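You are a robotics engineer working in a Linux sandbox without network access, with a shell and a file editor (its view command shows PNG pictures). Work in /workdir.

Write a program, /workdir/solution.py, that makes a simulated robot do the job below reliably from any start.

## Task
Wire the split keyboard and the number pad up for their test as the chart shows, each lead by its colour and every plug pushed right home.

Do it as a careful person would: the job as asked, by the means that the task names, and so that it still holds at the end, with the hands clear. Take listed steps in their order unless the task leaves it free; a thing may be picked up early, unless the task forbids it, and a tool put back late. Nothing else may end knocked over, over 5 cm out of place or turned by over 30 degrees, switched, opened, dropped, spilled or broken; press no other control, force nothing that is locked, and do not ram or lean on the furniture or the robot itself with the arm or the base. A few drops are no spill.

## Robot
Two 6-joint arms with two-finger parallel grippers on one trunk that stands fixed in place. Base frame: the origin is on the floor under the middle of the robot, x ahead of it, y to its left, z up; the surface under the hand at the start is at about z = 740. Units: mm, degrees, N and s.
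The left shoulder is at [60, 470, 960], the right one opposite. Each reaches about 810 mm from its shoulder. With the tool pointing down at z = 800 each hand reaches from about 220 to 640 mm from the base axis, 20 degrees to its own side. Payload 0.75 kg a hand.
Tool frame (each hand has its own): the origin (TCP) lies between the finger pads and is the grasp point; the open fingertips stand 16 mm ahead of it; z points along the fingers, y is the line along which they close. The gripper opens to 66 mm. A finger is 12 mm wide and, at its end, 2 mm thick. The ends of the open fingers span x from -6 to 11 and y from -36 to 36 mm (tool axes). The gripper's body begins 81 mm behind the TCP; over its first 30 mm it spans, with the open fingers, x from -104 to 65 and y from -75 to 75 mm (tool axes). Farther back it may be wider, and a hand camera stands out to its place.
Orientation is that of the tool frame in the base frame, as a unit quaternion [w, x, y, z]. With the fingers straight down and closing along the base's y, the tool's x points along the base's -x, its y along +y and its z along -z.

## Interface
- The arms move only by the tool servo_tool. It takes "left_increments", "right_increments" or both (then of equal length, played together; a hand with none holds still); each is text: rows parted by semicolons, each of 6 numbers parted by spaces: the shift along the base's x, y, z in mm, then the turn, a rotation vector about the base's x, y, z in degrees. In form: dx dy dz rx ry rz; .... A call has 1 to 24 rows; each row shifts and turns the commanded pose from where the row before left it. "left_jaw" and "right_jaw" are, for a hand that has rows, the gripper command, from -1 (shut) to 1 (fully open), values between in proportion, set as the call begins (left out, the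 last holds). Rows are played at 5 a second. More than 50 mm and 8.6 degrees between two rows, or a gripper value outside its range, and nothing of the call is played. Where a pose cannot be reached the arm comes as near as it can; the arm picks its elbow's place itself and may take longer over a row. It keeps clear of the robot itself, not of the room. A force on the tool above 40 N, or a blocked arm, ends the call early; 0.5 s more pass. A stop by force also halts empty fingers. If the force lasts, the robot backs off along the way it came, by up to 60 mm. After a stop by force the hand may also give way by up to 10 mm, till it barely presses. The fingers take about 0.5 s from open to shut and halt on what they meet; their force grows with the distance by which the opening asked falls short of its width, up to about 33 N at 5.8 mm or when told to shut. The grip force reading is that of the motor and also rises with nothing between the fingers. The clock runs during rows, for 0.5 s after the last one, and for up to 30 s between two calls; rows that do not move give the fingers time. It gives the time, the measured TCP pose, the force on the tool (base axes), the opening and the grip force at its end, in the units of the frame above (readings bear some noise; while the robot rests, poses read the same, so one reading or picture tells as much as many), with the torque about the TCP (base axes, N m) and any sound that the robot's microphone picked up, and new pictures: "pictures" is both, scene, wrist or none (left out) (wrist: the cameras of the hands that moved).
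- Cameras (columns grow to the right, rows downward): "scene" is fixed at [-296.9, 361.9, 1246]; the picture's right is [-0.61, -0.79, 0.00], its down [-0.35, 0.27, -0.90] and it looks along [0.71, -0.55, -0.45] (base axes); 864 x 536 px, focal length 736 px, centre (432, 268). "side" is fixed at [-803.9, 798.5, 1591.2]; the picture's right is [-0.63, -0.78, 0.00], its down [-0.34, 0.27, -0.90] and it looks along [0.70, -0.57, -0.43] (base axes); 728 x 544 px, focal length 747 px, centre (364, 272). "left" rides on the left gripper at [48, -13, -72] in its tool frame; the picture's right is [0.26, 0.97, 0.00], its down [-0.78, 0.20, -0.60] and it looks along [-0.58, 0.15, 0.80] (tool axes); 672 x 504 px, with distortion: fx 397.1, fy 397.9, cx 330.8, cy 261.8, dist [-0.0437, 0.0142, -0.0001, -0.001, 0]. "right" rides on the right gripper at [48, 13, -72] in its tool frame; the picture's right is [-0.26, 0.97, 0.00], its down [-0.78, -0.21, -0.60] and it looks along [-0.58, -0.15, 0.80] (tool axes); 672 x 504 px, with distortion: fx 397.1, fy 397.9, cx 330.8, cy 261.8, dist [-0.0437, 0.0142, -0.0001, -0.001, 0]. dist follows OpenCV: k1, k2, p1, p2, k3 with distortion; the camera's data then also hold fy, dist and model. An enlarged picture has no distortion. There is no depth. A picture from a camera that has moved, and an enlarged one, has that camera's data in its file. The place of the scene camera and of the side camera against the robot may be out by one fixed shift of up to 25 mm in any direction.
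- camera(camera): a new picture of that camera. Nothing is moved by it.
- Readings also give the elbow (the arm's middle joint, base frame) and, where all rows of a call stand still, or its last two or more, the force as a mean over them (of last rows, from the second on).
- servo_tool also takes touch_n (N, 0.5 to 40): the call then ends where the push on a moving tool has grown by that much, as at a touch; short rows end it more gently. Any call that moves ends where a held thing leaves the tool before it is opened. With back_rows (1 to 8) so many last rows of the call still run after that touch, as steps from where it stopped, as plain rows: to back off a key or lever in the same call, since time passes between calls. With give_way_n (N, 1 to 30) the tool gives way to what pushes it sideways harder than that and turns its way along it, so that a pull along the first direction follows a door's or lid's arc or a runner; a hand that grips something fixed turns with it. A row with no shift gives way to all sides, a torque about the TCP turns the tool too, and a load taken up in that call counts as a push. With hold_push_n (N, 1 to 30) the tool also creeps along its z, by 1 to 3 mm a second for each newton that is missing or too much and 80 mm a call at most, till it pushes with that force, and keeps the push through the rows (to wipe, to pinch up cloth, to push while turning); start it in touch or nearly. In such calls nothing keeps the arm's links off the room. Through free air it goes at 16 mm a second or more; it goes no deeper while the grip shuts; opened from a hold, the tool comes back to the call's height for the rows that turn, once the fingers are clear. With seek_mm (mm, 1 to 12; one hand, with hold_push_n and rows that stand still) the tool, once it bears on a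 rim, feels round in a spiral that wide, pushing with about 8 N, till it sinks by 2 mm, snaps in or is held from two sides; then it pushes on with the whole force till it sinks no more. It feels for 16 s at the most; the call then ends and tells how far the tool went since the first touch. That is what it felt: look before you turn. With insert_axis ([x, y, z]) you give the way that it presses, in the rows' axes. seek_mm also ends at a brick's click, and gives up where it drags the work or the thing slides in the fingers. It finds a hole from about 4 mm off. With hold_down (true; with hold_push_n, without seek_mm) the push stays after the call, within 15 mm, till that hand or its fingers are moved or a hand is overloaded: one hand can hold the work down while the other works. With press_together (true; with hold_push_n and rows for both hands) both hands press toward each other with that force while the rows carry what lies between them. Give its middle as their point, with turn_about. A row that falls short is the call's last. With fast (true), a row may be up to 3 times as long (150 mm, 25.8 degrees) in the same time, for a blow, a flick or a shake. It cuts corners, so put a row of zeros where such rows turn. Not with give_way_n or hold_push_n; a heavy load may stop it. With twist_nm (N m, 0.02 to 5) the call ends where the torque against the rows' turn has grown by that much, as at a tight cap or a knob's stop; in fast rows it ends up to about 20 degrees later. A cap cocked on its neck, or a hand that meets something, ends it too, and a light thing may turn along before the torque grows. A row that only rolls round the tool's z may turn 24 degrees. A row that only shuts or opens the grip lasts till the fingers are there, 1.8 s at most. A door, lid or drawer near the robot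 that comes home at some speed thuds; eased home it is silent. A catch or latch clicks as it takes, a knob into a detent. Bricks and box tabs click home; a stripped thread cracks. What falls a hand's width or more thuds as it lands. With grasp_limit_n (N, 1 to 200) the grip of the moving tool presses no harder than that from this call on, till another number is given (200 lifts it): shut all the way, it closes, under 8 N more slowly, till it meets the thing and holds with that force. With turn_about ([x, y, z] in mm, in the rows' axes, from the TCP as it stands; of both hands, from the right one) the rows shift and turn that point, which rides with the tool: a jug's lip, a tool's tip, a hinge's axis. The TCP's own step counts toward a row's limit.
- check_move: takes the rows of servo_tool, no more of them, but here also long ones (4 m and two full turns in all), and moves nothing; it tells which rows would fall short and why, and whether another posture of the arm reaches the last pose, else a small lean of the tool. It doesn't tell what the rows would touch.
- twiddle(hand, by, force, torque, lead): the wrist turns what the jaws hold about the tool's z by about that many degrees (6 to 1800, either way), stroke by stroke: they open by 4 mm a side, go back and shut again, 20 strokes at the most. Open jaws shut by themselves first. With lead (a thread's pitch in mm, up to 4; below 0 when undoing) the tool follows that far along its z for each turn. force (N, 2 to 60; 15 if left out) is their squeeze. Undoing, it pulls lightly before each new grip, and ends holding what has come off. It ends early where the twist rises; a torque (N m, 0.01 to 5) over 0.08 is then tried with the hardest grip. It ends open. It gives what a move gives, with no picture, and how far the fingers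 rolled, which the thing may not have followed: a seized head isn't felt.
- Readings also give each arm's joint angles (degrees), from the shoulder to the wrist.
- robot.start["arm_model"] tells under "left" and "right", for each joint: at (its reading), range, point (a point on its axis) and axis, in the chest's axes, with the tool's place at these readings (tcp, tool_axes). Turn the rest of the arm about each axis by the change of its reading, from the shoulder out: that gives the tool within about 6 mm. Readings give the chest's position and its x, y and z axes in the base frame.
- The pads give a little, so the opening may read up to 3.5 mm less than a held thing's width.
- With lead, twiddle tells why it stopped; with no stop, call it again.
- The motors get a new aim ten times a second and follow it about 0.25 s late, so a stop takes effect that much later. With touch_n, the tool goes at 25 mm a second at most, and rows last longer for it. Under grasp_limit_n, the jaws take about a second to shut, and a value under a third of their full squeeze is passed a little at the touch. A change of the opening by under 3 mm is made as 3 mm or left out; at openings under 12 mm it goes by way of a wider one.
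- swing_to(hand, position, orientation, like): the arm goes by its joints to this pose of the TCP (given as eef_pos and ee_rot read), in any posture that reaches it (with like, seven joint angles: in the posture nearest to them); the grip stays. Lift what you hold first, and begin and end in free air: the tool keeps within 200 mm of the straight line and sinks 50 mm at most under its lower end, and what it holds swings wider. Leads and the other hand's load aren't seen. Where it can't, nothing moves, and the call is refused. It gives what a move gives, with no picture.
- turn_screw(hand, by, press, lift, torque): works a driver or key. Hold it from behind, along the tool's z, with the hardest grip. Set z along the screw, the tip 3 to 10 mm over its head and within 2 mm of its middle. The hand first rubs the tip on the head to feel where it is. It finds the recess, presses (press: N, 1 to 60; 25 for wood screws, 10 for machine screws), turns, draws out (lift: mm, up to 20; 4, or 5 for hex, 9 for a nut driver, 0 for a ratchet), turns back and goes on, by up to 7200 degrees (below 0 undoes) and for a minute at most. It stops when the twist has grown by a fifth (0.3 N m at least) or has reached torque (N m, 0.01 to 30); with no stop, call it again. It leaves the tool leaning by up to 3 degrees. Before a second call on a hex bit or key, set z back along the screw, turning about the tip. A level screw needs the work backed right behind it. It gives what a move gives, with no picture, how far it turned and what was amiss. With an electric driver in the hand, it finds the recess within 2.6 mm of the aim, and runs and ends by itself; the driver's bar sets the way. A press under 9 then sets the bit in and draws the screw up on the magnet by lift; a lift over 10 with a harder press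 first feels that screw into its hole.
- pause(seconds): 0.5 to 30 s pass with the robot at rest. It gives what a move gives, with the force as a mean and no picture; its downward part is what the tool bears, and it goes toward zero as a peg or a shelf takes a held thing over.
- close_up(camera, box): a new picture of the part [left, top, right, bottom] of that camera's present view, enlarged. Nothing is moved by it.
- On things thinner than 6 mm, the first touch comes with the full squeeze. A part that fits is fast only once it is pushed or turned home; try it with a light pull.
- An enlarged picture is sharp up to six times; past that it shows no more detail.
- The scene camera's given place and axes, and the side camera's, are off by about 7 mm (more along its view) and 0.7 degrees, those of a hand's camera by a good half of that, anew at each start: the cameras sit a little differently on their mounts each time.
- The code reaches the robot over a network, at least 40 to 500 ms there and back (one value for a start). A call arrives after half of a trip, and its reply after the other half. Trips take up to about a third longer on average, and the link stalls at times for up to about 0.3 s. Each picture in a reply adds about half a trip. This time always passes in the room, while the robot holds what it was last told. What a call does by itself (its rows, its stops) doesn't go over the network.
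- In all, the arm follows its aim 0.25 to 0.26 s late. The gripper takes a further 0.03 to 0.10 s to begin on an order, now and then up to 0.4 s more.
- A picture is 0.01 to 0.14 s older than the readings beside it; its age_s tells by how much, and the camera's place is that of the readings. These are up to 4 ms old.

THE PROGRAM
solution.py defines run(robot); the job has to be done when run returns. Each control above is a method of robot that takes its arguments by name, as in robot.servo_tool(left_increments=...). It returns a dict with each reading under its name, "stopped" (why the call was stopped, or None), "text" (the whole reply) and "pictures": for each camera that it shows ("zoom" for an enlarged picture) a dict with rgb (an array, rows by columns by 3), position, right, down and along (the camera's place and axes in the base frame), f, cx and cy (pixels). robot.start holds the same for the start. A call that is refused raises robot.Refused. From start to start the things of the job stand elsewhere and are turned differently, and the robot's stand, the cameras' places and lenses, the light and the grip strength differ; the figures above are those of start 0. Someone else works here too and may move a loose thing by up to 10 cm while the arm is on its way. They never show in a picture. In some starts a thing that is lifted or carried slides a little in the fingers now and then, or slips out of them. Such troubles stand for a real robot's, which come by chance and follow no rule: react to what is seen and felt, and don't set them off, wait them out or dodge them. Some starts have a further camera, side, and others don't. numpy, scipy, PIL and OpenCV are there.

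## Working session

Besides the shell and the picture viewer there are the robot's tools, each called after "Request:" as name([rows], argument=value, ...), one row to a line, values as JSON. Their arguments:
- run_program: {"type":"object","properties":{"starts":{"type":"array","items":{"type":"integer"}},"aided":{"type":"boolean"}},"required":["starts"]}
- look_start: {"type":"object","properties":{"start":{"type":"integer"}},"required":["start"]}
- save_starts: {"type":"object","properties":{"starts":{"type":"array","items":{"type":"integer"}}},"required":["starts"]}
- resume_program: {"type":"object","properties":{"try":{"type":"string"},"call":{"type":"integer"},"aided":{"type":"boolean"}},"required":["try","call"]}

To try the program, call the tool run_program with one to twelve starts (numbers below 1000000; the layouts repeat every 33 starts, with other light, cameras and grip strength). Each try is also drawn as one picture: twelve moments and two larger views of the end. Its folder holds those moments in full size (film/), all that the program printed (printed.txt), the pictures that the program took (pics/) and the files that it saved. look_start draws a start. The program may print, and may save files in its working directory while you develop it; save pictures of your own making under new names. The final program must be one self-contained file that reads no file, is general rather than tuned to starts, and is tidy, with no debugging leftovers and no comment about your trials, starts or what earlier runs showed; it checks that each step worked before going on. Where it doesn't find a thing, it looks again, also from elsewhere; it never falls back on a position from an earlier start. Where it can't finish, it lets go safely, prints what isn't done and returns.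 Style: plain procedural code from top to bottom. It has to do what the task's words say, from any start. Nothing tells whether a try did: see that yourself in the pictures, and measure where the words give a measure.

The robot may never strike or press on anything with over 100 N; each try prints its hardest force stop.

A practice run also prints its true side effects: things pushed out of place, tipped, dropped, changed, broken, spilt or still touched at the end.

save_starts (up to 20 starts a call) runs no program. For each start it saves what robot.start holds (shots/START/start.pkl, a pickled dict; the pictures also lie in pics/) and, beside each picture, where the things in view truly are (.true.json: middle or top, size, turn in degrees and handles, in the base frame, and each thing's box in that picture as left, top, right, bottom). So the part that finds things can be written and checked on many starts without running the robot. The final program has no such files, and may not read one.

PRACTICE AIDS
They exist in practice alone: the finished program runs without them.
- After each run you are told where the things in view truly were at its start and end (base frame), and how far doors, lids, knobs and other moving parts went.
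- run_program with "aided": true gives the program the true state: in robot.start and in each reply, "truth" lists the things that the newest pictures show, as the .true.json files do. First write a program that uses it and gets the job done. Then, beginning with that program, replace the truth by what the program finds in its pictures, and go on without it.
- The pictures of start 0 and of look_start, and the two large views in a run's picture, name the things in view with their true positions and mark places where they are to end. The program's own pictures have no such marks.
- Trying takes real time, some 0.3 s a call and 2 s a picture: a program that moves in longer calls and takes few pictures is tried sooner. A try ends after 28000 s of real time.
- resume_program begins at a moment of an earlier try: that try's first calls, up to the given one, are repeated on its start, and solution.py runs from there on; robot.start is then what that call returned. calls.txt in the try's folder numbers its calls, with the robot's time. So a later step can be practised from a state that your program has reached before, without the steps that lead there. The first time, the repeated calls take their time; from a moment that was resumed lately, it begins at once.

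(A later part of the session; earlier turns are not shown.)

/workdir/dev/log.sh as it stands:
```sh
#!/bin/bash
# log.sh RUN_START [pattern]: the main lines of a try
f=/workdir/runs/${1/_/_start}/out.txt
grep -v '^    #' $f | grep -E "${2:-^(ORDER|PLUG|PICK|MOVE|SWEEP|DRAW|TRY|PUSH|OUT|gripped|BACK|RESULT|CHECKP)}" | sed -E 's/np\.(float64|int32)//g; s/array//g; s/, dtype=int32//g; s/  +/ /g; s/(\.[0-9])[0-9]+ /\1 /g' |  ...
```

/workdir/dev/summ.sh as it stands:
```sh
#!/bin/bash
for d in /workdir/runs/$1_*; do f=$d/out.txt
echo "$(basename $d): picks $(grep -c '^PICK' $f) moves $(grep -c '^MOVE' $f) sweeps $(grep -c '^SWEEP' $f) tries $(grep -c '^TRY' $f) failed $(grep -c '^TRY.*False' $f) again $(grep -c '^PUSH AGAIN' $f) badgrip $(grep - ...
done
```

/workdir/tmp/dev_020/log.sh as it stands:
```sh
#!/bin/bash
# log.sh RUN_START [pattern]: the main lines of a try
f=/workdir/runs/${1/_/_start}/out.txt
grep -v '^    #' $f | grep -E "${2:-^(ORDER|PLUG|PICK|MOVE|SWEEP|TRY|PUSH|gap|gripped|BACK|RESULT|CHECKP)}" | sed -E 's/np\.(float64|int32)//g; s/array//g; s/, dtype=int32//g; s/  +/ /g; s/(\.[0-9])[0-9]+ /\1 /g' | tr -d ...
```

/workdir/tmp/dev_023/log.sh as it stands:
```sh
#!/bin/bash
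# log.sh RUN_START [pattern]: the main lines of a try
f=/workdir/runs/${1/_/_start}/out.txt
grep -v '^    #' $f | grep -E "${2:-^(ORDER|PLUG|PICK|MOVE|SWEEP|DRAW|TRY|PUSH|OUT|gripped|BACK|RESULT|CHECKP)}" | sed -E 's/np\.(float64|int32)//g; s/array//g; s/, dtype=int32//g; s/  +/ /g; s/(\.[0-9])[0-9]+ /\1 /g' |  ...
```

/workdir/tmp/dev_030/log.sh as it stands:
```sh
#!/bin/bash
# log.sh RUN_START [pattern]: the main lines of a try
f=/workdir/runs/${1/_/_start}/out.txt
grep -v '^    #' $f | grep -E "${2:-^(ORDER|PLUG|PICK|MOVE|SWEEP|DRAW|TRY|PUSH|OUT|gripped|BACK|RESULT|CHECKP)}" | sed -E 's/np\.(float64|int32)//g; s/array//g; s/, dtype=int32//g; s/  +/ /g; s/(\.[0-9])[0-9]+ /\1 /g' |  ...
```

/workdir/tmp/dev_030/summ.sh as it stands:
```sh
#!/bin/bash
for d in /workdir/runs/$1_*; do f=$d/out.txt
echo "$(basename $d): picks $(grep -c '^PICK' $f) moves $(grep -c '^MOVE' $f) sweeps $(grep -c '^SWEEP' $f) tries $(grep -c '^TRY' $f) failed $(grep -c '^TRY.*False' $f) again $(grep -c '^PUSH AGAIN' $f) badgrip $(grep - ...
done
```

Request:
run_program(starts=[201,202,204,206,207,208,210,211,212,213,215,217], aided=true)

```text
start 201: the program ran to its end; ended at 982 s after 724 calls; force stops 0; side effects: none; picture: runs/040_start201/film.png
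truly, at the start (base frame, mm): red test lead middle [435.0, 42.0, 743.0]; red small jack plug middle [461.0, 194.0, 745.0], turned -9.0 degrees; red small jack plug middle [411.0, -110.0, 745.0], turned 171.0 degrees; blue test lead middle [385.0, -169.0, 743.0]; blue narrow usb plug middle [353.0, 70.0, 744.0], turned 8.0 degrees; blue wide usb plug middle [417.0, -408.0, 745.0], turned -172.0 degrees; yellow test lead middle [298.0, 115.0, 743.0]; yellow narrow usb plug middle [305.0, 280.0, 744.0], turned -3.0 degrees; yellow wide usb plug middle [289.0, -52.0, 745.0], turned 177.0 degrees; white test lead middle [403.0, -386.0, 743.0]; white large jack plug middle [435.0, -222.0, 747.0], turned -11.0 degrees; white large jack plug middle [373.0, -550.0, 747.0], turned 169.0 degrees; black test lead middle [335.0, -283.0, 743.0]; black power plug middle [360.0, -109.0, 746.0], turned -8.0 degrees; black power plug middle [311.0, -459.0, 746.0], turned 172.0 degrees; number pad middle [506.0, -60.0, 786.0], turned 100.0 degrees
truly, at the end (base frame, mm): red test lead middle [374.0, 143.0, 774.0]; red small jack plug middle [458.0, 180.0, 780.0], turned 91.0 degrees; red small jack plug middle [459.0, 110.0, 780.0], turned -89.0 degrees; blue test lead middle [347.0, -69.0, 758.0]; blue narrow usb plug middle [455.0, 40.0, 780.0], turned -90.0 degrees; blue wide usb plug middle [455.0, -206.0, 780.0], turned -90.0 degrees; yellow test lead middle [368.0, -116.0, 765.0]; yellow narrow usb plug middle [455.0, -67.0, 780.0], turned -91.0 degrees; yellow wide usb plug middle [455.0, -158.0, 780.0], turned -90.0 degrees; white test lead middle [395.0, -306.0, 768.0]; white large jack plug middle [466.0, -254.0, 780.0], turned -90.0 degrees; white large jack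 plug middle [466.0, -397.0, 780.0], turned -90.0 degrees; black test lead middle [374.0, -403.0, 765.0]; black power plug middle [456.0, -302.0, 780.0], turned -89.0 degrees; black power plug middle [456.0, -497.0, 780.0], turned -90.0 degrees; right keyboard half middle [522.0, 216.0, 786.0], turned 91.0 degrees

start 202: the program ran to its end; ended at 1038 s after 756 calls; force stops 0; side effects: none; picture: runs/040_start202/film.png
truly, at the start (base frame, mm): red test lead middle [461.0, 57.0, 743.0]; red small jack plug middle [488.0, 209.0, 745.0], turned -10.0 degrees; red small jack plug middle [436.0, -95.0, 745.0], turned 170.0 degrees; blue test lead middle [410.0, -132.0, 742.0]; blue narrow usb plug middle [354.0, 102.0, 744.0], turned 15.0 degrees; blue wide usb plug middle [453.0, -369.0, 745.0], turned -172.0 degrees; yellow test lead middle [345.0, 57.0, 743.0]; yellow narrow usb plug middle [309.0, 218.0, 744.0], turned 13.0 degrees; yellow wide usb plug middle [381.0, -105.0, 745.0], turned -167.0 degrees; white test lead middle [472.0, -407.0, 743.0]; white large jack plug middle [477.0, -241.0, 747.0], turned 1.0 degrees; white large jack plug middle [465.0, -574.0, 747.0], turned 178.0 degrees; black test lead middle [485.0, -306.0, 744.0]; black power plug middle [489.0, -130.0, 746.0], turned -4.0 degrees; black power plug middle [507.0, -480.0, 746.0], turned -167.0 degrees; left keyboard half middle [569.0, 19.0, 786.0], turned 93.0 degrees
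truly, at the end (base frame, mm): red test lead middle [447.0, 102.0, 762.0]; red small jack plug middle [508.0, 127.0, 780.0], turned -86.0 degrees; red small jack plug middle [509.0, 55.0, 780.0], turned 91.0 degrees; blue test lead middle [392.0, -136.0, 759.0]; blue narrow usb plug middle [505.0, -15.0, 780.0], turned -90.0 degrees; blue wide usb plug middle [505.0, -256.0, 780.0], turned -90.0 degrees; yellow test lead middle [418.0, -166.0, 765.0]; yellow narrow usb plug middle [505.0, -115.0, 780.0], turned -91.0 degrees; yellow wide usb plug middle [505.0, -209.0, 780.0], turned -89.0 degrees; white test lead middle [427.0, -374.0, 776.0]; white large jack plug middle [516.0, -304.0, 780.0], turned 90.0 degrees; white large jack plug middle [516.0, -447.0, 780.0], turned 90.0 degrees; black test lead middle [426.0, -443.0, 764.0]; black power plug middle [506.0, -352.0, 780.0], turned 90.0 degrees; black power plug middle [506.0, -547.0, 780.0], turned 89.0 degrees; right keyboard half middle [569.0, 167.0, 786.0], turned 94.0 degrees

start 204: the program ran to its end; ended at 920 s after 700 calls; force stops 0; side effects: none; picture: runs/040_start204/film.png
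truly, at the start (base frame, mm): red test lead middle [492.0, 69.0, 743.0]; red small jack plug middle [487.0, 222.0, 745.0], turned 2.0 degrees; red small jack plug middle [498.0, -85.0, 745.0], turned -178.0 degrees; blue test lead middle [323.0, -60.0, 742.0]; blue narrow usb plug middle [298.0, 179.0, 744.0], turned 6.0 degrees; blue wide usb plug middle [348.0, -300.0, 745.0], turned -174.0 degrees; yellow test lead middle [412.0, 114.0, 743.0]; yellow narrow usb plug middle [402.0, 279.0, 744.0], turned 3.0 degrees; yellow wide usb plug middle [421.0, -53.0, 745.0], turned -177.0 degrees; white test lead middle [455.0, -310.0, 745.0]; white large jack plug middle [430.0, -146.0, 747.0], turned -1.0 degrees; white large jack plug middle [468.0, -475.0, 747.0], turned 171.0 degrees; black test lead middle [420.0, -374.0, 743.0]; black power plug middle [481.0, -208.0, 746.0], turned -20.0 degrees; black power plug middle [377.0, -544.0, 746.0], turned 169.0 degrees; left keyboard half middle [555.0, 73.0, 786.0], turned 95.0 degrees
truly, at the end (base frame, mm): red test lead middle [427.0, 157.0, 760.0]; red small jack plug middle [491.0, 186.0, 778.0], turned -89.0 degrees; red small jack plug middle [509.0, 110.0, 780.0], turned 90.0 degrees; blue test lead middle [393.0, -85.0, 759.0]; blue narrow usb plug middle [505.0, 40.0, 780.0], turned -90.0 degrees; blue wide usb plug middle [505.0, -206.0, 780.0], turned -90.0 degrees; yellow test lead middle [418.0, -117.0, 763.0]; yellow narrow usb plug middle [505.0, -72.0, 780.0], turned -90.0 degrees; yellow wide usb plug middle [505.0, -158.0, 780.0], turned -90.0 degrees; white test lead middle [428.0, -322.0, 768.0]; white large jack plug middle [516.0, -254.0, 780.0], turned -90.0 degrees; white large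 jack plug middle [516.0, -397.0, 780.0], turned -90.0 degrees; black test lead middle [426.0, -400.0, 764.0]; black power plug middle [506.0, -302.0, 780.0], turned -90.0 degrees; black power plug middle [506.0, -497.0, 780.0], turned -90.0 degrees; right keyboard half middle [554.0, 222.0, 785.0], turned 91.0 degrees

start 206: the program ran to its end; ended at 1021 s after 691 calls; force stops 0; side effects: none; picture: runs/040_start206/film.png
truly, at the start (base frame, mm): red test lead middle [413.0, 113.0, 743.0]; red small jack plug middle [443.0, 264.0, 745.0], turned -11.0 degrees; red small jack plug middle [384.0, -38.0, 745.0], turned 169.0 degrees; blue test lead middle [299.0, -108.0, 742.0]; blue narrow usb plug middle [258.0, 125.0, 744.0], turned 20.0 degrees; blue wide usb plug middle [307.0, -349.0, 745.0], turned 180.0 degrees; yellow test lead middle [325.0, 55.0, 743.0]; yellow narrow usb plug middle [281.0, 215.0, 744.0], turned 16.0 degrees; yellow wide usb plug middle [368.0, -106.0, 745.0], turned -165.0 degrees; white test lead middle [409.0, -270.0, 743.0]; white large jack plug middle [426.0, -104.0, 747.0], turned -6.0 degrees; white large jack plug middle [394.0, -436.0, 747.0], turned 174.0 degrees; black test lead middle [322.0, -374.0, 743.0]; black power plug middle [322.0, -197.0, 746.0], turned 0.0 degrees; black power plug middle [323.0, -551.0, 746.0], turned -180.0 degrees; left keyboard half middle [506.0, 69.0, 786.0], turned 88.0 degrees
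truly, at the end (base frame, mm): red test lead middle [398.0, 137.0, 765.0]; red small jack plug middle [459.0, 186.0, 780.0], turned -90.0 degrees; red small jack plug middle [459.0, 103.0, 780.0], turned 90.0 degrees; blue test lead middle [342.0, -87.0, 758.0]; blue narrow usb plug middle [455.0, 33.0, 780.0], turned -90.0 degrees; blue wide usb plug middle [455.0, -206.0, 780.0], turned -90.0 degrees; yellow test lead middle [369.0, -116.0, 762.0]; yellow narrow usb plug middle [455.0, -66.0, 780.0], turned -90.0 degrees; yellow wide usb plug middle [455.0, -158.0, 780.0], turned -90.0 degrees; white test lead middle [390.0, -315.0, 766.0]; white large jack plug middle [466.0, -254.0, 780.0], turned -90.0 degrees; white large jack plug middle [466.0, -397.0, 780.0], turned -90.0 degrees; black test lead middle [374.0, -402.0, 765.0]; black power plug middle [456.0, -302.0, 780.0], turned -90.0 degrees; black power plug middle [456.0, -497.0, 780.0], turned -90.0 degrees; right keyboard half middle [523.0, 221.0, 786.0], turned 90.0 degrees

start 207: the program ran to its end; ended at 1666 s after 1348 calls; force stops 6, the hardest at 40 N; side effects: none; picture: runs/040_start207/film.png
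truly, at the start (base frame, mm): red test lead middle [466.0, 127.0, 743.0]; red small jack plug middle [460.0, 281.0, 745.0], turned 2.0 degrees; red small jack plug middle [474.0, -27.0, 745.0], turned -177.0 degrees; blue test lead middle [356.0, -58.0, 742.0]; blue narrow usb plug middle [352.0, 183.0, 744.0], turned 1.0 degrees; blue wide usb plug middle [359.0, -299.0, 745.0], turned -179.0 degrees; yellow test lead middle [389.0, 107.0, 743.0]; yellow narrow usb plug middle [370.0, 271.0, 744.0], turned 6.0 degrees; yellow wide usb plug middle [408.0, -58.0, 745.0], turned -174.0 degrees; white test lead middle [421.0, -272.0, 743.0]; white large jack plug middle [475.0, -114.0, 747.0], turned -19.0 degrees; white large jack plug middle [368.0, -430.0, 747.0], turned 161.0 degrees; black test lead middle [466.0, -418.0, 743.0]; black power plug middle [457.0, -241.0, 746.0], turned 3.0 degrees; black power plug middle [477.0, -594.0, 746.0], turned -177.0 degrees; left keyboard half middle [611.0, 75.0, 786.0], turned 90.0 degrees
truly, at the end (base frame, mm): red test lead middle [503.0, 163.0, 766.0]; red small jack plug middle [541.0, 189.0, 778.0], turned -99.0 degrees; red small jack plug middle [559.0, 110.0, 780.0], turned -90.0 degrees; blue test lead middle [443.0, -85.0, 758.0]; blue narrow usb plug middle [555.0, 40.0, 779.0], turned -90.0 degrees; blue wide usb plug middle [555.0, -206.0, 780.0], turned -90.0 degrees; yellow test lead middle [468.0, -117.0, 764.0]; yellow narrow usb plug middle [555.0, -67.0, 780.0], turned -90.0 degrees; yellow wide usb plug middle [555.0, -158.0, 780.0], turned -90.0 degrees; white test lead middle [477.0, -330.0, 767.0]; white large jack plug middle [566.0, -254.0, 780.0], turned -89.0 degrees; white large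 jack plug middle [566.0, -397.0, 780.0], turned -90.0 degrees; black test lead middle [474.0, -403.0, 766.0]; black power plug middle [556.0, -302.0, 780.0], turned -90.0 degrees; black power plug middle [556.0, -497.0, 780.0], turned -90.0 degrees; right keyboard half middle [605.0, 224.0, 785.0], turned 90.0 degrees

start 208: the program ran to its end; ended at 1027 s after 712 calls; force stops 0; side effects: none; picture: runs/040_start208/film.png
truly, at the start (base frame, mm): red test lead middle [487.0, 119.0, 743.0]; red small jack plug middle [487.0, 273.0, 745.0], turned 0.0 degrees; red small jack plug middle [489.0, -35.0, 745.0], turned -180.0 degrees; blue test lead middle [359.0, 54.0, 742.0]; blue narrow usb plug middle [316.0, 290.0, 744.0], turned 10.0 degrees; blue wide usb plug middle [403.0, -184.0, 745.0], turned -170.0 degrees; yellow test lead middle [384.0, 127.0, 743.0]; yellow narrow usb plug middle [377.0, 292.0, 744.0], turned 2.0 degrees; yellow wide usb plug middle [390.0, -40.0, 745.0], turned -178.0 degrees; white test lead middle [473.0, -388.0, 743.0]; white large jack plug middle [477.0, -221.0, 747.0], turned -1.0 degrees; white large jack plug middle [471.0, -555.0, 747.0], turned 179.0 degrees; black test lead middle [317.0, -320.0, 743.0]; black power plug middle [337.0, -144.0, 746.0], turned -6.0 degrees; black power plug middle [298.0, -495.0, 746.0], turned 174.0 degrees; left keyboard half middle [546.0, 75.0, 785.0], turned 85.0 degrees
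truly, at the end (base frame, mm): red test lead middle [423.0, 156.0, 764.0]; red small jack plug middle [509.0, 185.0, 780.0], turned -90.0 degrees; red small jack plug middle [491.0, 110.0, 778.0], turned 91.0 degrees; blue test lead middle [385.0, -79.0, 758.0]; blue narrow usb plug middle [487.0, 41.0, 778.0], turned -90.0 degrees; blue wide usb plug middle [505.0, -206.0, 780.0], turned -90.0 degrees; yellow test lead middle [410.0, -117.0, 762.0]; yellow narrow usb plug middle [487.0, -62.0, 778.0], turned -90.0 degrees; yellow wide usb plug middle [505.0, -158.0, 780.0], turned -90.0 degrees; white test lead middle [435.0, -316.0, 760.0]; white large jack plug middle [516.0, -254.0, 780.0], turned -90.0 degrees; white large jack plug middle [516.0, -397.0, 780.0], turned -91.0 degrees; black test lead middle [424.0, -402.0, 765.0]; black power plug middle [506.0, -302.0, 780.0], turned -90.0 degrees; black power plug middle [506.0, -497.0, 780.0], turned -90.0 degrees; right keyboard half middle [573.0, 220.0, 786.0], turned 90.0 degrees

start 210: the program ran to its end; ended at 1015 s after 738 calls; force stops 0; side effects: none; picture: runs/040_start210/film.png
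truly, at the start (base frame, mm): red test lead middle [411.0, 101.0, 744.0]; red small jack plug middle [392.0, 254.0, 745.0], turned 4.0 degrees; red small jack plug middle [429.0, -52.0, 745.0], turned -176.0 degrees; blue test lead middle [295.0, -89.0, 742.0]; blue narrow usb plug middle [302.0, 151.0, 744.0], turned -2.0 degrees; blue wide usb plug middle [288.0, -331.0, 745.0], turned 178.0 degrees; yellow test lead middle [397.0, 104.0, 743.0]; yellow narrow usb plug middle [455.0, 259.0, 744.0], turned -21.0 degrees; yellow wide usb plug middle [338.0, -52.0, 745.0], turned 159.0 degrees; white test lead middle [420.0, -388.0, 743.0]; white large jack plug middle [397.0, -223.0, 747.0], turned 8.0 degrees; white large jack plug middle [446.0, -553.0, 747.0], turned -172.0 degrees; black test lead middle [392.0, -304.0, 743.0]; black power plug middle [365.0, -130.0, 746.0], turned 9.0 degrees; black power plug middle [420.0, -479.0, 746.0], turned -171.0 degrees; left keyboard half middle [500.0, 77.0, 785.0], turned 86.0 degrees
truly, at the end (base frame, mm): red test lead middle [360.0, 158.0, 768.0]; red small jack plug middle [441.0, 194.0, 778.0], turned -96.0 degrees; red small jack plug middle [441.0, 113.0, 778.0], turned -100.0 degrees; blue test lead middle [335.0, -82.0, 757.0]; blue narrow usb plug middle [437.0, 44.0, 777.0], turned -91.0 degrees; blue wide usb plug middle [455.0, -206.0, 780.0], turned -90.0 degrees; yellow test lead middle [369.0, -111.0, 761.0]; yellow narrow usb plug middle [455.0, -65.0, 780.0], turned -90.0 degrees; yellow wide usb plug middle [455.0, -158.0, 780.0], turned -90.0 degrees; white test lead middle [396.0, -317.0, 767.0]; white large jack plug middle [466.0, -254.0, 780.0], turned -90.0 degrees; white large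 jack plug middle [466.0, -397.0, 780.0], turned 91.0 degrees; black test lead middle [374.0, -396.0, 767.0]; black power plug middle [456.0, -302.0, 780.0], turned -90.0 degrees; black power plug middle [455.0, -497.0, 780.0], turned -91.0 degrees; right keyboard half middle [505.0, 229.0, 785.0], turned 90.0 degrees

start 211: the program ran to its end; ended at 1100 s after 679 calls; force stops 1, the hardest at 40 N; side effects: none; picture: runs/040_start211/film.png
truly, at the start (base frame, mm): red test lead middle [386.0, 145.0, 743.0]; red small jack plug middle [403.0, 299.0, 745.0], turned -6.0 degrees; red small jack plug middle [370.0, -8.0, 745.0], turned 174.0 degrees; blue test lead middle [267.0, 58.0, 742.0]; blue narrow usb plug middle [279.0, 298.0, 744.0], turned -3.0 degrees; blue wide usb plug middle [256.0, -184.0, 745.0], turned 177.0 degrees; yellow test lead middle [287.0, 49.0, 744.0]; yellow narrow usb plug middle [264.0, 212.0, 745.0], turned 11.0 degrees; yellow wide usb plug middle [297.0, -117.0, 745.0], turned -176.0 degrees; white test lead middle [329.0, -263.0, 743.0]; white large jack plug middle [384.0, -105.0, 747.0], turned -19.0 degrees; white large jack plug middle [277.0, -421.0, 747.0], turned 161.0 degrees; black test lead middle [404.0, -399.0, 743.0]; black power plug middle [436.0, -225.0, 746.0], turned -10.0 degrees; black power plug middle [374.0, -573.0, 746.0], turned 170.0 degrees; left keyboard half middle [521.0, 72.0, 786.0], turned 89.0 degrees
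truly, at the end (base frame, mm): red test lead middle [377.0, 154.0, 765.0]; red small jack plug middle [459.0, 190.0, 780.0], turned -91.0 degrees; red small jack plug middle [459.0, 107.0, 780.0], turned 91.0 degrees; blue test lead middle [343.0, -79.0, 761.0]; blue narrow usb plug middle [455.0, 37.0, 780.0], turned 90.0 degrees; blue wide usb plug middle [455.0, -206.0, 780.0], turned 90.0 degrees; yellow test lead middle [368.0, -113.0, 763.0]; yellow narrow usb plug middle [455.0, -65.0, 780.0], turned -90.0 degrees; yellow wide usb plug middle [455.0, -158.0, 780.0], turned -90.0 degrees; white test lead middle [377.0, -329.0, 767.0]; white large jack plug middle [466.0, -254.0, 780.0], turned -90.0 degrees; white large jack plug middle [466.0, -397.0, 780.0], turned -90.0 degrees; black test lead middle [374.0, -402.0, 764.0]; black power plug middle [456.0, -302.0, 780.0], turned -90.0 degrees; black power plug middle [456.0, -497.0, 780.0], turned -90.0 degrees; right keyboard half middle [523.0, 224.0, 786.0], turned 90.0 degrees

start 212: the program ran to its end; ended at 906 s after 741 calls; force stops 0; side effects: none; picture: runs/040_start212/film.png
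truly, at the start (base frame, mm): red test lead middle [413.0, 147.0, 743.0]; red small jack plug middle [428.0, 300.0, 745.0], turned -5.0 degrees; red small jack plug middle [400.0, -7.0, 745.0], turned 175.0 degrees; blue test lead middle [246.0, -19.0, 742.0]; blue narrow usb plug middle [250.0, 222.0, 744.0], turned -1.0 degrees; blue wide usb plug middle [242.0, -260.0, 745.0], turned 179.0 degrees; yellow test lead middle [356.0, -3.0, 743.0]; yellow narrow usb plug middle [363.0, 163.0, 744.0], turned -2.0 degrees; yellow wide usb plug middle [349.0, -169.0, 745.0], turned 178.0 degrees; white test lead middle [416.0, -262.0, 743.0]; white large jack plug middle [416.0, -95.0, 747.0], turned 1.0 degrees; white large jack plug middle [422.0, -428.0, 747.0], turned -178.0 degrees; black test lead middle [411.0, -406.0, 748.0]; black power plug middle [462.0, -241.0, 746.0], turned -7.0 degrees; black power plug middle [365.0, -574.0, 746.0], turned 177.0 degrees; left keyboard half middle [511.0, 73.0, 786.0], turned 94.0 degrees
truly, at the end (base frame, mm): red test lead middle [377.0, 153.0, 766.0]; red small jack plug middle [459.0, 185.0, 780.0], turned -90.0 degrees; red small jack plug middle [459.0, 109.0, 780.0], turned 91.0 degrees; blue test lead middle [343.0, -85.0, 758.0]; blue narrow usb plug middle [455.0, 39.0, 780.0], turned -90.0 degrees; blue wide usb plug middle [455.0, -206.0, 780.0], turned -90.0 degrees; yellow test lead middle [368.0, -114.0, 762.0]; yellow narrow usb plug middle [455.0, -65.0, 780.0], turned -90.0 degrees; yellow wide usb plug middle [455.0, -158.0, 780.0], turned -90.0 degrees; white test lead middle [380.0, -322.0, 760.0]; white large jack plug middle [466.0, -254.0, 780.0], turned -90.0 degrees; white large jack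 plug middle [466.0, -397.0, 780.0], turned -90.0 degrees; black test lead middle [374.0, -398.0, 764.0]; black power plug middle [455.0, -302.0, 780.0], turned -90.0 degrees; black power plug middle [456.0, -497.0, 780.0], turned -90.0 degrees; right keyboard half middle [523.0, 220.0, 786.0], turned 90.0 degrees

start 213: the program ran to its end; ended at 860 s after 692 calls; force stops 0; side effects: none; picture: runs/040_start213/film.png
truly, at the start (base frame, mm): red test lead middle [433.0, 145.0, 743.0]; red small jack plug middle [458.0, 297.0, 745.0], turned -9.0 degrees; red small jack plug middle [410.0, -8.0, 745.0], turned 171.0 degrees; blue test lead middle [278.0, 63.0, 742.0]; blue narrow usb plug middle [259.0, 303.0, 744.0], turned 4.0 degrees; blue wide usb plug middle [296.0, -178.0, 745.0], turned -176.0 degrees; yellow test lead middle [315.0, 85.0, 743.0]; yellow narrow usb plug middle [309.0, 250.0, 744.0], turned 2.0 degrees; yellow wide usb plug middle [322.0, -82.0, 745.0], turned -178.0 degrees; white test lead middle [402.0, -313.0, 743.0]; white large jack plug middle [371.0, -149.0, 747.0], turned 11.0 degrees; white large jack plug middle [434.0, -477.0, 747.0], turned -169.0 degrees; black test lead middle [413.0, -411.0, 744.0]; black power plug middle [409.0, -235.0, 746.0], turned 2.0 degrees; black power plug middle [417.0, -587.0, 746.0], turned -179.0 degrees; left keyboard half middle [517.0, 81.0, 786.0], turned 93.0 degrees
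truly, at the end (base frame, mm): red test lead middle [367.0, 147.0, 766.0]; red small jack plug middle [441.0, 191.0, 778.0], turned -90.0 degrees; red small jack plug middle [459.0, 118.0, 780.0], turned 88.0 degrees; blue test lead middle [344.0, -80.0, 759.0]; blue narrow usb plug middle [454.0, 48.0, 780.0], turned -90.0 degrees; blue wide usb plug middle [455.0, -206.0, 780.0], turned -90.0 degrees; yellow test lead middle [368.0, -115.0, 764.0]; yellow narrow usb plug middle [455.0, -64.0, 780.0], turned -91.0 degrees; yellow wide usb plug middle [455.0, -158.0, 780.0], turned -90.0 degrees; white test lead middle [400.0, -314.0, 766.0]; white large jack plug middle [466.0, -254.0, 780.0], turned -90.0 degrees; white large jack plug middle [466.0, -397.0, 780.0], turned 90.0 degrees; black test lead middle [375.0, -401.0, 764.0]; black power plug middle [456.0, -302.0, 780.0], turned -91.0 degrees; black power plug middle [456.0, -497.0, 780.0], turned -91.0 degrees; right keyboard half middle [505.0, 226.0, 785.0], turned 90.0 degrees

start 215: the program ran to its end; ended at 1351 s after 918 calls; force stops 0; side effects: none; picture: runs/040_start215/film.png
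truly, at the start (base frame, mm): red test lead middle [378.0, 146.0, 743.0]; red small jack plug middle [349.0, 297.0, 745.0], turned 11.0 degrees; red small jack plug middle [410.0, -5.0, 745.0], turned -169.0 degrees; blue test lead middle [255.0, -97.0, 742.0]; blue narrow usb plug middle [241.0, 143.0, 744.0], turned 3.0 degrees; blue wide usb plug middle [269.0, -338.0, 745.0], turned -177.0 degrees; yellow test lead middle [292.0, 38.0, 743.0]; yellow narrow usb plug middle [287.0, 204.0, 744.0], turned 2.0 degrees; yellow wide usb plug middle [297.0, -128.0, 745.0], turned -178.0 degrees; white test lead middle [392.0, -314.0, 743.0]; white large jack plug middle [394.0, -147.0, 747.0], turned 2.0 degrees; white large jack plug middle [354.0, -475.0, 747.0], turned 156.0 degrees; black test lead middle [427.0, -401.0, 743.0]; black power plug middle [459.0, -228.0, 746.0], turned -16.0 degrees; black power plug middle [428.0, -576.0, 746.0], turned -175.0 degrees; left keyboard half middle [514.0, 72.0, 786.0], turned 90.0 degrees
truly, at the end (base frame, mm): red test lead middle [383.0, 154.0, 764.0]; red small jack plug middle [459.0, 179.0, 780.0], turned -90.0 degrees; red small jack plug middle [459.0, 108.0, 780.0], turned 88.0 degrees; blue test lead middle [342.0, -84.0, 758.0]; blue narrow usb plug middle [455.0, 38.0, 780.0], turned -90.0 degrees; blue wide usb plug middle [455.0, -206.0, 780.0], turned -90.0 degrees; yellow test lead middle [368.0, -118.0, 764.0]; yellow narrow usb plug middle [455.0, -71.0, 780.0], turned -91.0 degrees; yellow wide usb plug middle [455.0, -158.0, 780.0], turned -90.0 degrees; white test lead middle [380.0, -320.0, 761.0]; white large jack plug middle [466.0, -254.0, 780.0], turned -90.0 degrees; white large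 jack plug middle [466.0, -397.0, 780.0], turned -91.0 degrees; black test lead middle [390.0, -393.0, 777.0]; black power plug middle [455.0, -303.0, 780.0], turned 92.0 degrees; black power plug middle [456.0, -497.0, 780.0], turned 90.0 degrees; right keyboard half middle [523.0, 214.0, 786.0], turned 90.0 degrees

start 217: the program ran to its end; ended at 1050 s after 750 calls; force stops 0; side effects: none; picture: runs/040_start217/film.png
truly, at the start (base frame, mm): red test lead middle [439.0, 130.0, 743.0]; red small jack plug middle [441.0, 284.0, 745.0], turned -1.0 degrees; red small jack plug middle [438.0, -24.0, 745.0], turned 180.0 degrees; blue test lead middle [292.0, 52.0, 742.0]; blue narrow usb plug middle [280.0, 292.0, 744.0], turned 3.0 degrees; blue wide usb plug middle [303.0, -189.0, 745.0], turned -177.0 degrees; yellow test lead middle [375.0, 132.0, 743.0]; yellow narrow usb plug middle [387.0, 297.0, 744.0], turned -4.0 degrees; yellow wide usb plug middle [362.0, -34.0, 745.0], turned 176.0 degrees; white test lead middle [438.0, -275.0, 743.0]; white large jack plug middle [441.0, -108.0, 747.0], turned -1.0 degrees; white large jack plug middle [438.0, -442.0, 747.0], turned 180.0 degrees; black test lead middle [303.0, -387.0, 743.0]; black power plug middle [349.0, -217.0, 746.0], turned -15.0 degrees; black power plug middle [257.0, -558.0, 746.0], turned 165.0 degrees; left keyboard half middle [522.0, 75.0, 786.0], turned 90.0 degrees
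truly, at the end (base frame, mm): red test lead middle [384.0, 158.0, 763.0]; red small jack plug middle [459.0, 177.0, 780.0], turned -90.0 degrees; red small jack plug middle [459.0, 110.0, 780.0], turned 88.0 degrees; blue test lead middle [343.0, -84.0, 758.0]; blue narrow usb plug middle [455.0, 40.0, 780.0], turned -90.0 degrees; blue wide usb plug middle [455.0, -206.0, 780.0], turned -90.0 degrees; yellow test lead middle [368.0, -110.0, 763.0]; yellow narrow usb plug middle [455.0, -58.0, 780.0], turned -90.0 degrees; yellow wide usb plug middle [455.0, -158.0, 780.0], turned -90.0 degrees; white test lead middle [378.0, -317.0, 769.0]; white large jack plug middle [466.0, -254.0, 780.0], turned -90.0 degrees; white large jack plug middle [466.0, -397.0, 780.0], turned -91.0 degrees; black test lead middle [373.0, -401.0, 768.0]; black power plug middle [456.0, -302.0, 780.0], turned -89.0 degrees; black power plug middle [456.0, -497.0, 780.0], turned -90.0 degrees; right keyboard half middle [523.0, 212.0, 786.0], turned 90.0 degrees
```

```bash
cd /workdir; dev/summ.sh 040; cat runs/040_*/printed.txt | head; dev/log.sh 040_207 '^(ORDER|PLUG|PICK|MOVE|SWEEP|DRAW|TRY|PUSH|OUT|gripped|BACK|RESULT|CHECKP)' 130 | awk '/CHECKPOINT.*(yellow|blue|red)/{p=1} p' | head -150
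```

```text
040_start201: picks 14 moves 4 sweeps 2 tries 10 failed 0 again 1 badgrip 0 putback -1 stops 0 downs 31 overviews 6 maxOUT -0.04 minheld 0.34 1
040_start202: picks 16 moves 6 sweeps 1 tries 10 failed 0 again 0 badgrip 0 putback 0 stops 0 downs 33 overviews 9 maxOUT -0.19 minheld 0.55 0
040_start204: picks 15 moves 5 sweeps 1 tries 10 failed 0 again 0 badgrip 0 putback 0 stops 0 downs 29 overviews 6 maxOUT -0.24 minheld 0.37 0
040_start206: picks 16 moves 6 sweeps 0 tries 10 failed 0 again 0 badgrip 0 putback 0 stops 0 downs 29 overviews 5 maxOUT -0.20 minheld 0.52 0
040_start207: picks 26 moves 5 sweeps 0 tries 10 failed 0 again 3 badgrip 0 putback 11 stops 6 downs 39 overviews 11 maxOUT 0.33 minheld 0.35 0
040_start208: picks 17 moves 7 sweeps 0 tries 10 failed 0 again 0 badgrip 1 putback -1 stops 0 downs 31 overviews 8 maxOUT -0.23 minheld 0.44 0
040_start210: picks 17 moves 6 sweeps 0 tries 10 failed 0 again 0 badgrip 1 putback 0 stops 0 downs 32 overviews 9 maxOUT -0.09 minheld 0.44 0
040_start211: picks 17 moves 6 sweeps 0 tries 10 failed 0 again 0 badgrip 0 putback 0 stops 1 downs 29 overviews 6 maxOUT -0.28 minheld 0.40 0
040_start212: picks 16 moves 6 sweeps 1 tries 10 failed 0 again 0 badgrip 0 putback 0 stops 0 downs 36 overviews 18 maxOUT -0.23 minheld 0.35 0
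040_start213: picks 13 moves 3 sweeps 2 tries 10 failed 0 again 0 badgrip 0 putback 0 stops 0 downs 27 overviews 6 maxOUT -0.32 minheld 0.46 0
040_start215: picks 19 moves 7 sweeps 1 tries 11 failed 0 again 0 badgrip 0 putback 1 stops 0 downs 42 overviews 28 maxOUT -0.27 minheld 0.46 0
040_start217: picks 16 moves 6 sweeps 0 tries 11 failed 1 again 0 badgrip 0 putback 0 stops 0 downs 29 overviews 10 maxOUT -0.16 minheld 0.60 0
CHECKPOINT 331 yellow tester
OUT None 0
PLUG yellow wide usb [409.8 -61.5 743.57] -83.3 roll 4.1 tester room 159.0 T[408.0, -58.0, 745.0]/-174.0/90
MOVE to [ 424.9 -121.5 743.5 0. 0. -45. ] 0
PICK right {17.0, 5.0, 0.0, 0.0, 16.0, 29.0, 0.0, 0.0}
gripped 15.0 True [-13.8 -0.5 12.5 -0.0 5.4 -0.06]
PLUG yellow wide usb [ 414.7 -110.6 741.45] -46.1 roll -1.5 tester room 154.1 T[413.0, -107.0, 745.0]/-136.0/90
PICK right {17.0, 20.0, 0.0, 0.0, 16.0, 29.0, 0.0, 0.0}
gripped 15.0 True [-11.8 -0.8 18.1 -0.3 19.5 0.12]
TRY wide usb tester right 20 home True [ 8.9 -0.0 0.33]
OUT -0.4 0.15
RESULT yellow tester True
CHECKPOINT 390 yellow number pad
OUT None 0
PLUG yellow narrow usb [384.1 100.2 746.57] 107.7 roll 1.0 number pad room 184.6 T[381.0, 91.0, 744.0]/18.0/90
MOVE to [424.9 18.2 746.5 0. 0. 45. ] 0
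PICK left {17.0, 5.0, 0.0, 0.0, 15.0, 28.0, 0.0, 0.0}
gripped 14.0 True [-12.1 0.3 14.2 2.6 3.7 0.04]
PLUG yellow narrow usb [408.4 -4.6 742.98] 48.3 roll -6.5 number pad room 160.4 T[405.0, -2.0, 744.0]/-41.0/90
PICK right {17.0, 30.0, 0.0, 0.0, 15.0, 28.0, 0.0, 0.0}
gripped 14.0 True [-5.7 0.9 22.8 -1.5 30.2 0.8 ]
TRY narrow usb number pad right 30 home True [ 6.7 -0.2 -0.32]
OUT -0.8 0.15
RESULT yellow number pad True
CHECKPOINT 457 blue tester
OUT None 0
MOVE to [355. 301.8 745.8 0. 0. 90. ] 0
PICK left {17.0, 20.0, 0.0, 0.0, 15.0, 28.0, 0.0, 0.0}
gripped 14.0 True [-10. -0.0 18.6 1.4 19.1 -0.54]
PLUG blue wide usb [ 359.0 -210.5 744.71] -92.5 roll 1.7 tester room 209.7 T[358.0, -208.0, 745.0]/177.0/90
PICK right {17.0, 20.0, 0.0, 0.0, 16.0, 29.0, 0.0, 0.0}
gripped 15.0 True [-12.2 1.3 18.0 -0. 20.8 -0.1 ]
TRY wide usb tester right 20 home True [ 9.5 -0.2 0.88]
OUT -0.4 0.15
RESULT blue tester True
CHECKPOINT 517 blue left half
OUT None 0
PLUG blue narrow usb [364.1 206.4 745.73] 100.3 roll 0.6 left half room 191.3 T[363.0, 198.0, 744.0]/10.0/90
PICK left {17.0, 30.0, 0.0, 0.0, 15.0, 28.0, 0.0, 0.0}
gripped 14.0 True [-6.3 -1.1 21.8 1.1 30.2 -0.73]
TRY narrow usb left half left 30 home True [6.8 1.0 0.26]
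OUT -0.5 0.15
RESULT blue left half True
CHECKPOINT 575 red right half
OUT None 0
PLUG red small jack [460.3 287.5 746.31] 92.5 roll -1.0 right half room 95.1 T[460.0, 281.0, 745.0]/2.0/90 [474.0, -27.0, 745.0]/-
PICK left {17.0, 20.0, 0.0, 0.0, 10.9, 23.9, 0.0, 0.0}
gripped 9.4 True [-11.3 -0.8 18.2 0.6 20.7 -0.15]
DRAW [459.0 286.0 824.39] [460.6 429.6 825.68] 437.21
OUT None 0.15
PLUG red small jack [426.7 280.8 745.99] 78.9 roll -2.1 right half room 128.1 T[427.0, 274.0, 746.0]/-11.0/90 [472.0, 123.0, 746.0
PICK left {17.0, 20.0, 0.0, 0.0, 10.9, 20.4, 1.8, 6.0}
gripped 9.8 True [-12.6 -1.6 20.9 -2.0 21.0 0.2 ]
OUT None 0.15
PLUG red small jack [384.6 291.0 746.97] 76.3 roll -0.7 right half room 171.1 T[384.0, 285.0, 746.0]/-14.0/90 [468.0, 123.0, 746.0
PICK left {17.0, 20.0, 0.0, 0.0, 10.9, 23.9, 0.0, 0.0}
gripped 9.4 True [-10.8 -2.1 19.8 -1.3 21.2 -0.58]
OUT None 0.15
PLUG red small jack [416.3 208.8 746.84] 110.2 roll -0.2 right half room 139.3 T[413.0, 202.0, 746.0]/20.0/90 [456.0, 120.0, 746.0
PICK left {17.0, 20.0, 0.0, 0.0, 10.9, 20.4, 1.8, 6.0}
gripped 9.8 True [-13.1 -0.6 19.2 2.9 20.1 -0.94]
TRY small jack right half left 20 home True [14.3 0.5 0.49]
OUT -0.6 0.15
RESULT red right half True
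CHECKPOINT 771 red left half
OUT None 0
PLUG red small jack [466.9 129.9 746.33] -121.7 roll -1.4 left half room 101.9 T[541.0, 189.0, 778.0]/-98.0/91 [461.0, 118.0, 746.
MOVE to [445. 94.3 746.3 0. 0. -90. ] 0
PICK left {17.0, 5.0, 0.0, 0.0, 10.9, 23.9, 0.0, 0.0}
gripped 9.4 True [-14.3 -0.7 12.2 0.5 4.3 -0.61]
PLUG red small jack [443.5 103.3 748.45] -111.4 roll -0.2 left half room 125.3 T[541.0, 189.0, 778.0]/-96.0/91 [438.0, 92.0, 746.0
PICK left {17.0, 25.0, 0.0, 0.0, 10.9, 23.9, 0.0, 0.0}
gripped 9.4 True [-11.4 0.2 20.2 1.4 26.4 0.05]
OUT None 0.15
PLUG red small jack [432.8 76.8 747.46] -88.8 roll 0.7 left half room 136.0 T[541.0, 189.0, 778.0]/-98.0/91 [427.0, 66.0, 746.0]/-
PICK left {17.0, 25.0, 0.0, 0.0, 10.9, 23.9, 0.0, 0.0}
gripped 9.4 True [-10.2 -2.0 20.5 -0.8 25.4 -0.44]
OUT None 0.15
PLUG red small jack [407.3 89.4 748.02] -89.5 roll 0.8 left half room 161.4 T[541.0, 189.0, 778.0]/-98.0/91 [402.0, 79.0, 746.0]/-
PICK left {17.0, 25.0, 0.0, 0.0, 10.9, 23.9, 0.0, 0.0}
gripped 9.4 True [-11.4 -1.7 19.7 0.4 25.6 0. ]
OUT None 0.15
PLUG red small jack [447.0 87.6 748.49] -85.2 roll 1.0 left half room 121.8 T[541.0, 189.0, 778.0]/-99.0/91 [442.0, 77.0, 746.0]/-
PICK left {17.0, 25.0, 0.0, 0.0, 10.9, 23.9, 0.0, 0.0}
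gripped 9.8 True [-11.1 -1.6 19.4 0.9 24.9 -0.28]
OUT None 0.15
RESULT red left half False
CHECKPOINT 964 black tester
OUT -1.3 -0.96
RESULT black tester True
CHECKPOINT 968 black supply
OUT -1.5 -1.06
RESULT black supply True
CHECKPOINT 971 white microphone
OUT -0.3 -0.06
RESULT white microphone True
CHECKPOINT 974 white tester
OUT -0.3 -0.05
RESULT white tester True
CHECKPOINT 977 yellow tester
OUT -0.2 -0.05
RESULT yellow tester True
CHECKPOINT 980 yellow number pad
OUT -0.8 -0.45
RESULT yellow number pad True
CHECKPOINT 983 blue tester
OUT -0.3 -0.11
RESULT blue tester True
CHECKPOINT 986 blue left half
OUT 0.3 -0.21
PUSH AGAIN 0.3 True False
OUT 0.3 0.15
PUSH AGAIN 0.3 True False
OUT -0.3 0.15
RESULT blue left half True
CHECKPOINT 1029 red right half
OUT -0.6 -0.28
RESULT red right half True
CHECKPOINT 1032 red left half
OUT None 0.15
PLUG red small jack [414.3 105.0 748.8 ] -87.1 roll 0.3 left half room 154.5 T[541.0, 189.0, 778.0]/-99.0/91 [410.0, 95.0, 746.0]/
PICK left {17.0, 25.0, 0.0, 0.0, 10.9, 23.9, 0.0, 0.0}
gripped 9.4 True [-9.5 -1.1 20.9 -1.0 26.1 0.4 ]
OUT None 0.15
PLUG red small jack [446.6 109.4 748.91] -82.6 roll -0.3 left half room 122.2 T[541.0, 189.0, 778.0]/-99.0/91 [442.0, 99.0, 746.0]
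PICK left {17.0, 25.0, 0.0, 0.0, 10.9, 23.9, 0.0, 0.0}
gripped 9.4 True [-9.6 -0.5 20.7 1.3 26.2 -0.43]
OUT None 0.15
PLUG red small jack [415.7 92.1 748.29] -86.0 roll 0.4 left half room 153.0 T[541.0, 189.0, 778.0]/-99.0/91 [411.0, 82.0, 746.0]/-
PICK left {17.0, 25.0, 0.0, 0.0, 10.9, 23.9, 0.0, 0.0}
gripped 9.4 True [-10.5 -0.0 19.5 0.4 25.5 -0.16]
OUT None 0.15
PLUG red small jack [388.6 77.3 747.84] -93.3 roll 0.2 left half room 180.2 T[541.0, 189.0, 778.0]/-98.0/91 [383.0, 68.0, 746.0]/1
PICK left {17.0, 25.0, 0.0, 0.0, 10.9, 23.9, 0.0, 0.0}
gripped 9.4 True [-10.4 1.1 21.5 1.4 26.8 -0.58]
OUT None 0.15
RESULT red left half False
CHECKPOINT 1215 black tester
OUT -1.5 -1.02
RESULT black tester True
CHECKPOINT 1219 black supply
OUT -1.3 -1.21
RESULT black supply True
CHECKPOINT 1222 white microphone
OUT -0.2 -0.06
RESULT white microphone True
CHECKPOINT 1225 white tester
OUT -0.4 -0.05
RESULT white tester True
CHECKPOINT 1228 yellow tester
```

```bash
cd /workdir; awk '/CHECKPOINT 575/,/CHECKPOINT 964/' runs/040_start207/out.txt | sed -E 's/np\.(float64|int32)//g; s/array//g; s/  +/ /g' | grep -E '^(held|face|carried|PICK|put|again|CHECK|cover|touch|rail|RAIL|pushed)|passed its' | cut -c1-170 | head -90
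```

```text
CHECKPOINT 575 red right half
again right half LINK [-1.05 0.39 -0.62 0.12 0.04 0.13] 5 5 T[605.0, 224.0, 785.0]/89.0/1
PICK left {'behind': 17.0, 'tilt': 20.0, 'lean': 0.0, 'turned': 0.0, 'width': 10.9, 'opening': 23.9, 'aside': 0.0, 'squeeze': 0.0}
held [-11.92 -0.08 18.03 0.21 19.35 -0.53] 0.91
carried [-0.67 -0.42 -1.88]
held [-11.88 0.07 17.97 0.48 19.37 -0.02] 0.88
face [ 0. -0. 0. -0. 0. -0.] 1 0 0.05 T[605.0, 224.0, 785.0]/89.0/1
held [-11.9 0.07 18. 0.44 19.28 -0.06] 0.85
face [ 0. -0. 0. -0. 0. -0.] 0 0 0.05 T[605.0, 224.0, 785.0]/89.0/1
held [-11.91 0.07 17.99 0.52 19.31 -0.09] 0.86
face [ 0. -0. 0. -0. 0. -0.] 1 0 0.05 T[605.0, 224.0, 785.0]/89.0/1
put -4 [-0.36 -0.4 0.46]
rail 7 [-0.15 -1.02 1.42]
rail 11 [ 0.16 -1.97 0.42]
rail 15 [ 0.67 -1.49 0.34]
rail 19 [ 0.65 -0.89 0.43]
rail 23 [ 0.93 -1.73 0.5 ]
pushed right half 0.93 [ 0.93 -1.73 0.5 ]
again right half LINK [ 0.98 -0.19 0.71 -0.36 0.19 0.13] 4 4 T[605.0, 224.0, 785.0]/90.0/1
PICK left {'behind': 17.0, 'tilt': 20.0, 'lean': 0.0, 'turned': 0.0, 'width': 10.9, 'opening': 20.4, 'aside': 1.8, 'squeeze': 6.0}
held [-17.2 -0.15 19.89 0.45 15.53 -0.63] 0.93
carried [ 1.61 -1.91 2.05]
held [-17.24 0.08 20.04 0.02 15.52 -0.07] 0.93
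face [ 0. 0. 0. -0. -0. 0.] 0 0 0.02 T[605.0, 224.0, 785.0]/90.0/1
held [-17.33 0.05 20.12 0.35 15.16 -0.27] 0.89
face [ 0.35 -0.39 0.87 -0. 0. 0. ] 1 1 w 0.00 T[605.0, 224.0, 785.0]/90.0/1
held [-17.29 0.13 20.17 -0.21 15.37 -0.02] 0.92
face [ 0. 0. 0. -0. -0. 0.] 1 0 0.00 T[605.0, 224.0, 785.0]/90.0/1
put -4 [-0.07 0.97 1.07]
rail 7 [-0.5 -0.31 -0.53]
rail 11 [-0.31 -0.01 -0.73]
rail 15 [-0.21 -0.21 -0.93]
rail 19 [ 0.24 -1.8 0.2 ]
rail 23 [ 0.35 -2.09 0.41]
pushed right half 0.35 [ 0.35 -2.09 0.41]
again right half LINK [ 0.97 -0.65 0.81 0.06 -0.02 -0.06] 4 4 T[605.0, 224.0, 785.0]/90.0/1
PICK left {'behind': 17.0, 'tilt': 20.0, 'lean': 0.0, 'turned': 0.0, 'width': 10.9, 'opening': 23.9, 'aside': 0.0, 'squeeze': 0.0}
held [-10.86 -0.3 18.91 -0.45 20.8 -0.89] 0.94
carried [0.25 0.78 1.16]
held [-10.93 -0.11 19.01 0.28 20.49 -0.53] 0.93
face [ 0. 0. -0. 0. -0. 0.] 1 0 0.02 T[605.0, 224.0, 785.0]/90.0/1
held [-11.03 -0.08 19.16 0.79 20.11 -0.7 ] 0.89
face [ 0.14 0.3 0.62 -0. 0. 0. ] 1 1 w 0.00 T[605.0, 224.0, 785.0]/90.0/1
held [-10.9 -0.12 18.98 -0.01 20.54 -0.45] 0.93
face [ 0.21 0.25 0.8 -0. 0. 0. ] 1 1 m 0.00 T[605.0, 224.0, 785.0]/90.0/1
touch [ -0.17 -11.21 -0.04] [-0.17 -0.86 -0.04] [ 2.4 -6.9 -2.8]
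held [-10.91 -0.13 18.97 0.28 20.52 -0.52] 0.93
face [ 0. -0. 0. -0. 0. -0.] 1 0 0.00 T[605.0, 224.0, 785.0]/90.0/1
held [-10.99 -0.09 19.13 0.66 20.32 -0.62] 0.85
face [ 0. 0.04 0.04 -0. 0. 0. ] 1 1 w 0.00 T[605.0, 224.0, 785.0]/90.0/1
held [-10.89 -0.12 18.95 0.08 20.59 -0.46] 0.93
face [ 0. -0. 0. -0. 0. -0.] 1 0 0.00 T[605.0, 224.0, 785.0]/90.0/1
put -4 [1.98 0.59 1.87]
rail 7 [-0.04 0.27 -0.45]
rail 11 [ 0.09 -0.09 -0.83]
rail 15 [ 0.19 -0.08 -0.73]
rail 19 [ 0.38 -0.41 -0.44]
rail 23 [ 0.59 -0.9 -0.03]
pushed right half 0.59 [ 0.59 -0.9 -0.03]
again right half LINK [-0.02 0.07 -0.58 -0.01 0. -0.13] 4 4 T[605.0, 224.0, 785.0]/90.0/1
PICK left {'behind': 17.0, 'tilt': 20.0, 'lean': 0.0, 'turned': 0.0, 'width': 10.9, 'opening': 20.4, 'aside': 1.8, 'squeeze': 6.0}
held [-13.01 -0.02 17.58 0.09 19.2 -0. ] 0.76
carried [ 2.93 -0.18 -0.7 ]
held [-12.85 0.24 17.8 -0.13 20.62 0.83] 0.67
face [ 0. 0. 0. 0. -0. -0.] 1 0 0.02 T[605.0, 224.0, 785.0]/90.0/1
held [-12.91 0.29 17.89 -0.22 20.57 0.86] 0.69
face [ 0. 0. 0. 0. -0. -0.] 1 0 0.02 T[605.0, 224.0, 785.0]/90.0/1
held [-12.8 0.23 17.75 -0.1 20.73 0.81] 0.69
face [ 0.17 0.35 0.75 -0. 0. 0. ] 1 1 m 0.00 T[605.0, 224.0, 785.0]/90.0/1
touch [ -0.58 -12.97 -0.04] [-0.58 -2.62 -0.04] [ 6.1 -7.7 -5.8]
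held [-12.88 0.1 17.76 -0.52 20.5 0.49] 0.68
face [ 0. 0. 0. 0. 0. -0.] 1 0 0.00 T[605.0, 224.0, 785.0]/90.0/1
held [-12.75 0.15 17.71 0.35 21.12 0.59] 0.66
face [ 0. 0. 0. 0. 0. -0.] 1 0 0.00 T[605.0, 224.0, 785.0]/90.0/1
held [-12.83 0.02 17.65 -0.36 20.56 0.37] 0.68
face [ 0. -0.54 0.05 -0. 0. 0. ] 1 1 m 0.00 T[605.0, 224.0, 785.0]/90.0/1
again right half LINK [ 0.61 0.36 -1.3 0.36 -0.3 0.56] 4 5 T[605.0, 224.0, 785.0]/90.0/1
CHECKPOINT 771 red left half
again left half LINK [ 0.47 -0.77 1.31 0.1 -0.41 -0.26] 6 7 T[623.0, 75.0, 786.0]/90.0/0
PICK left {'behind': 17.0, 'tilt': 5.0, 'lean': 0.0, 'turned': 0.0, 'width': 10.9, 'opening': 23.9, 'aside': 0.0, 'squeeze': 0.0}
put 8 [ 2.15 -1.02 10.91]
PICK left {'behind': 17.0, 'tilt': 25.0, 'lean': 0.0, 'turned': 0.0, 'width': 10.9, 'opening': 23.9, 'aside': 0.0, 'squeeze': 0.0}
held [-11.21 -0.24 18.91 -0.05 26.7 -0.44] 0.93
carried [2.6 0.33 1.98]
held [-10.86 -0.39 18.81 -0.29 26.93 -0.71] 0.94
face [ 0. 0. 0. -0. 0. -0.] 1 0 0.22 T[623.0, 75.0, 786.0]/90.0/0
held [-10.9 -0.37 18.86 -0.18 26.88 -0.69] 0.94
face [ 0. 0. 0. -0. 0. -0.] 2 0 0.22 T[623.0, 75.0, 786.0]/90.0/0
held [-10.89 -0.35 18.87 -0.29 26.88 -0.6 ] 0.94
face [ 0. 0. 0. -0. 0. -0.] 2 0 0.22 T[623.0, 75.0, 786.0]/90.0/0
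```

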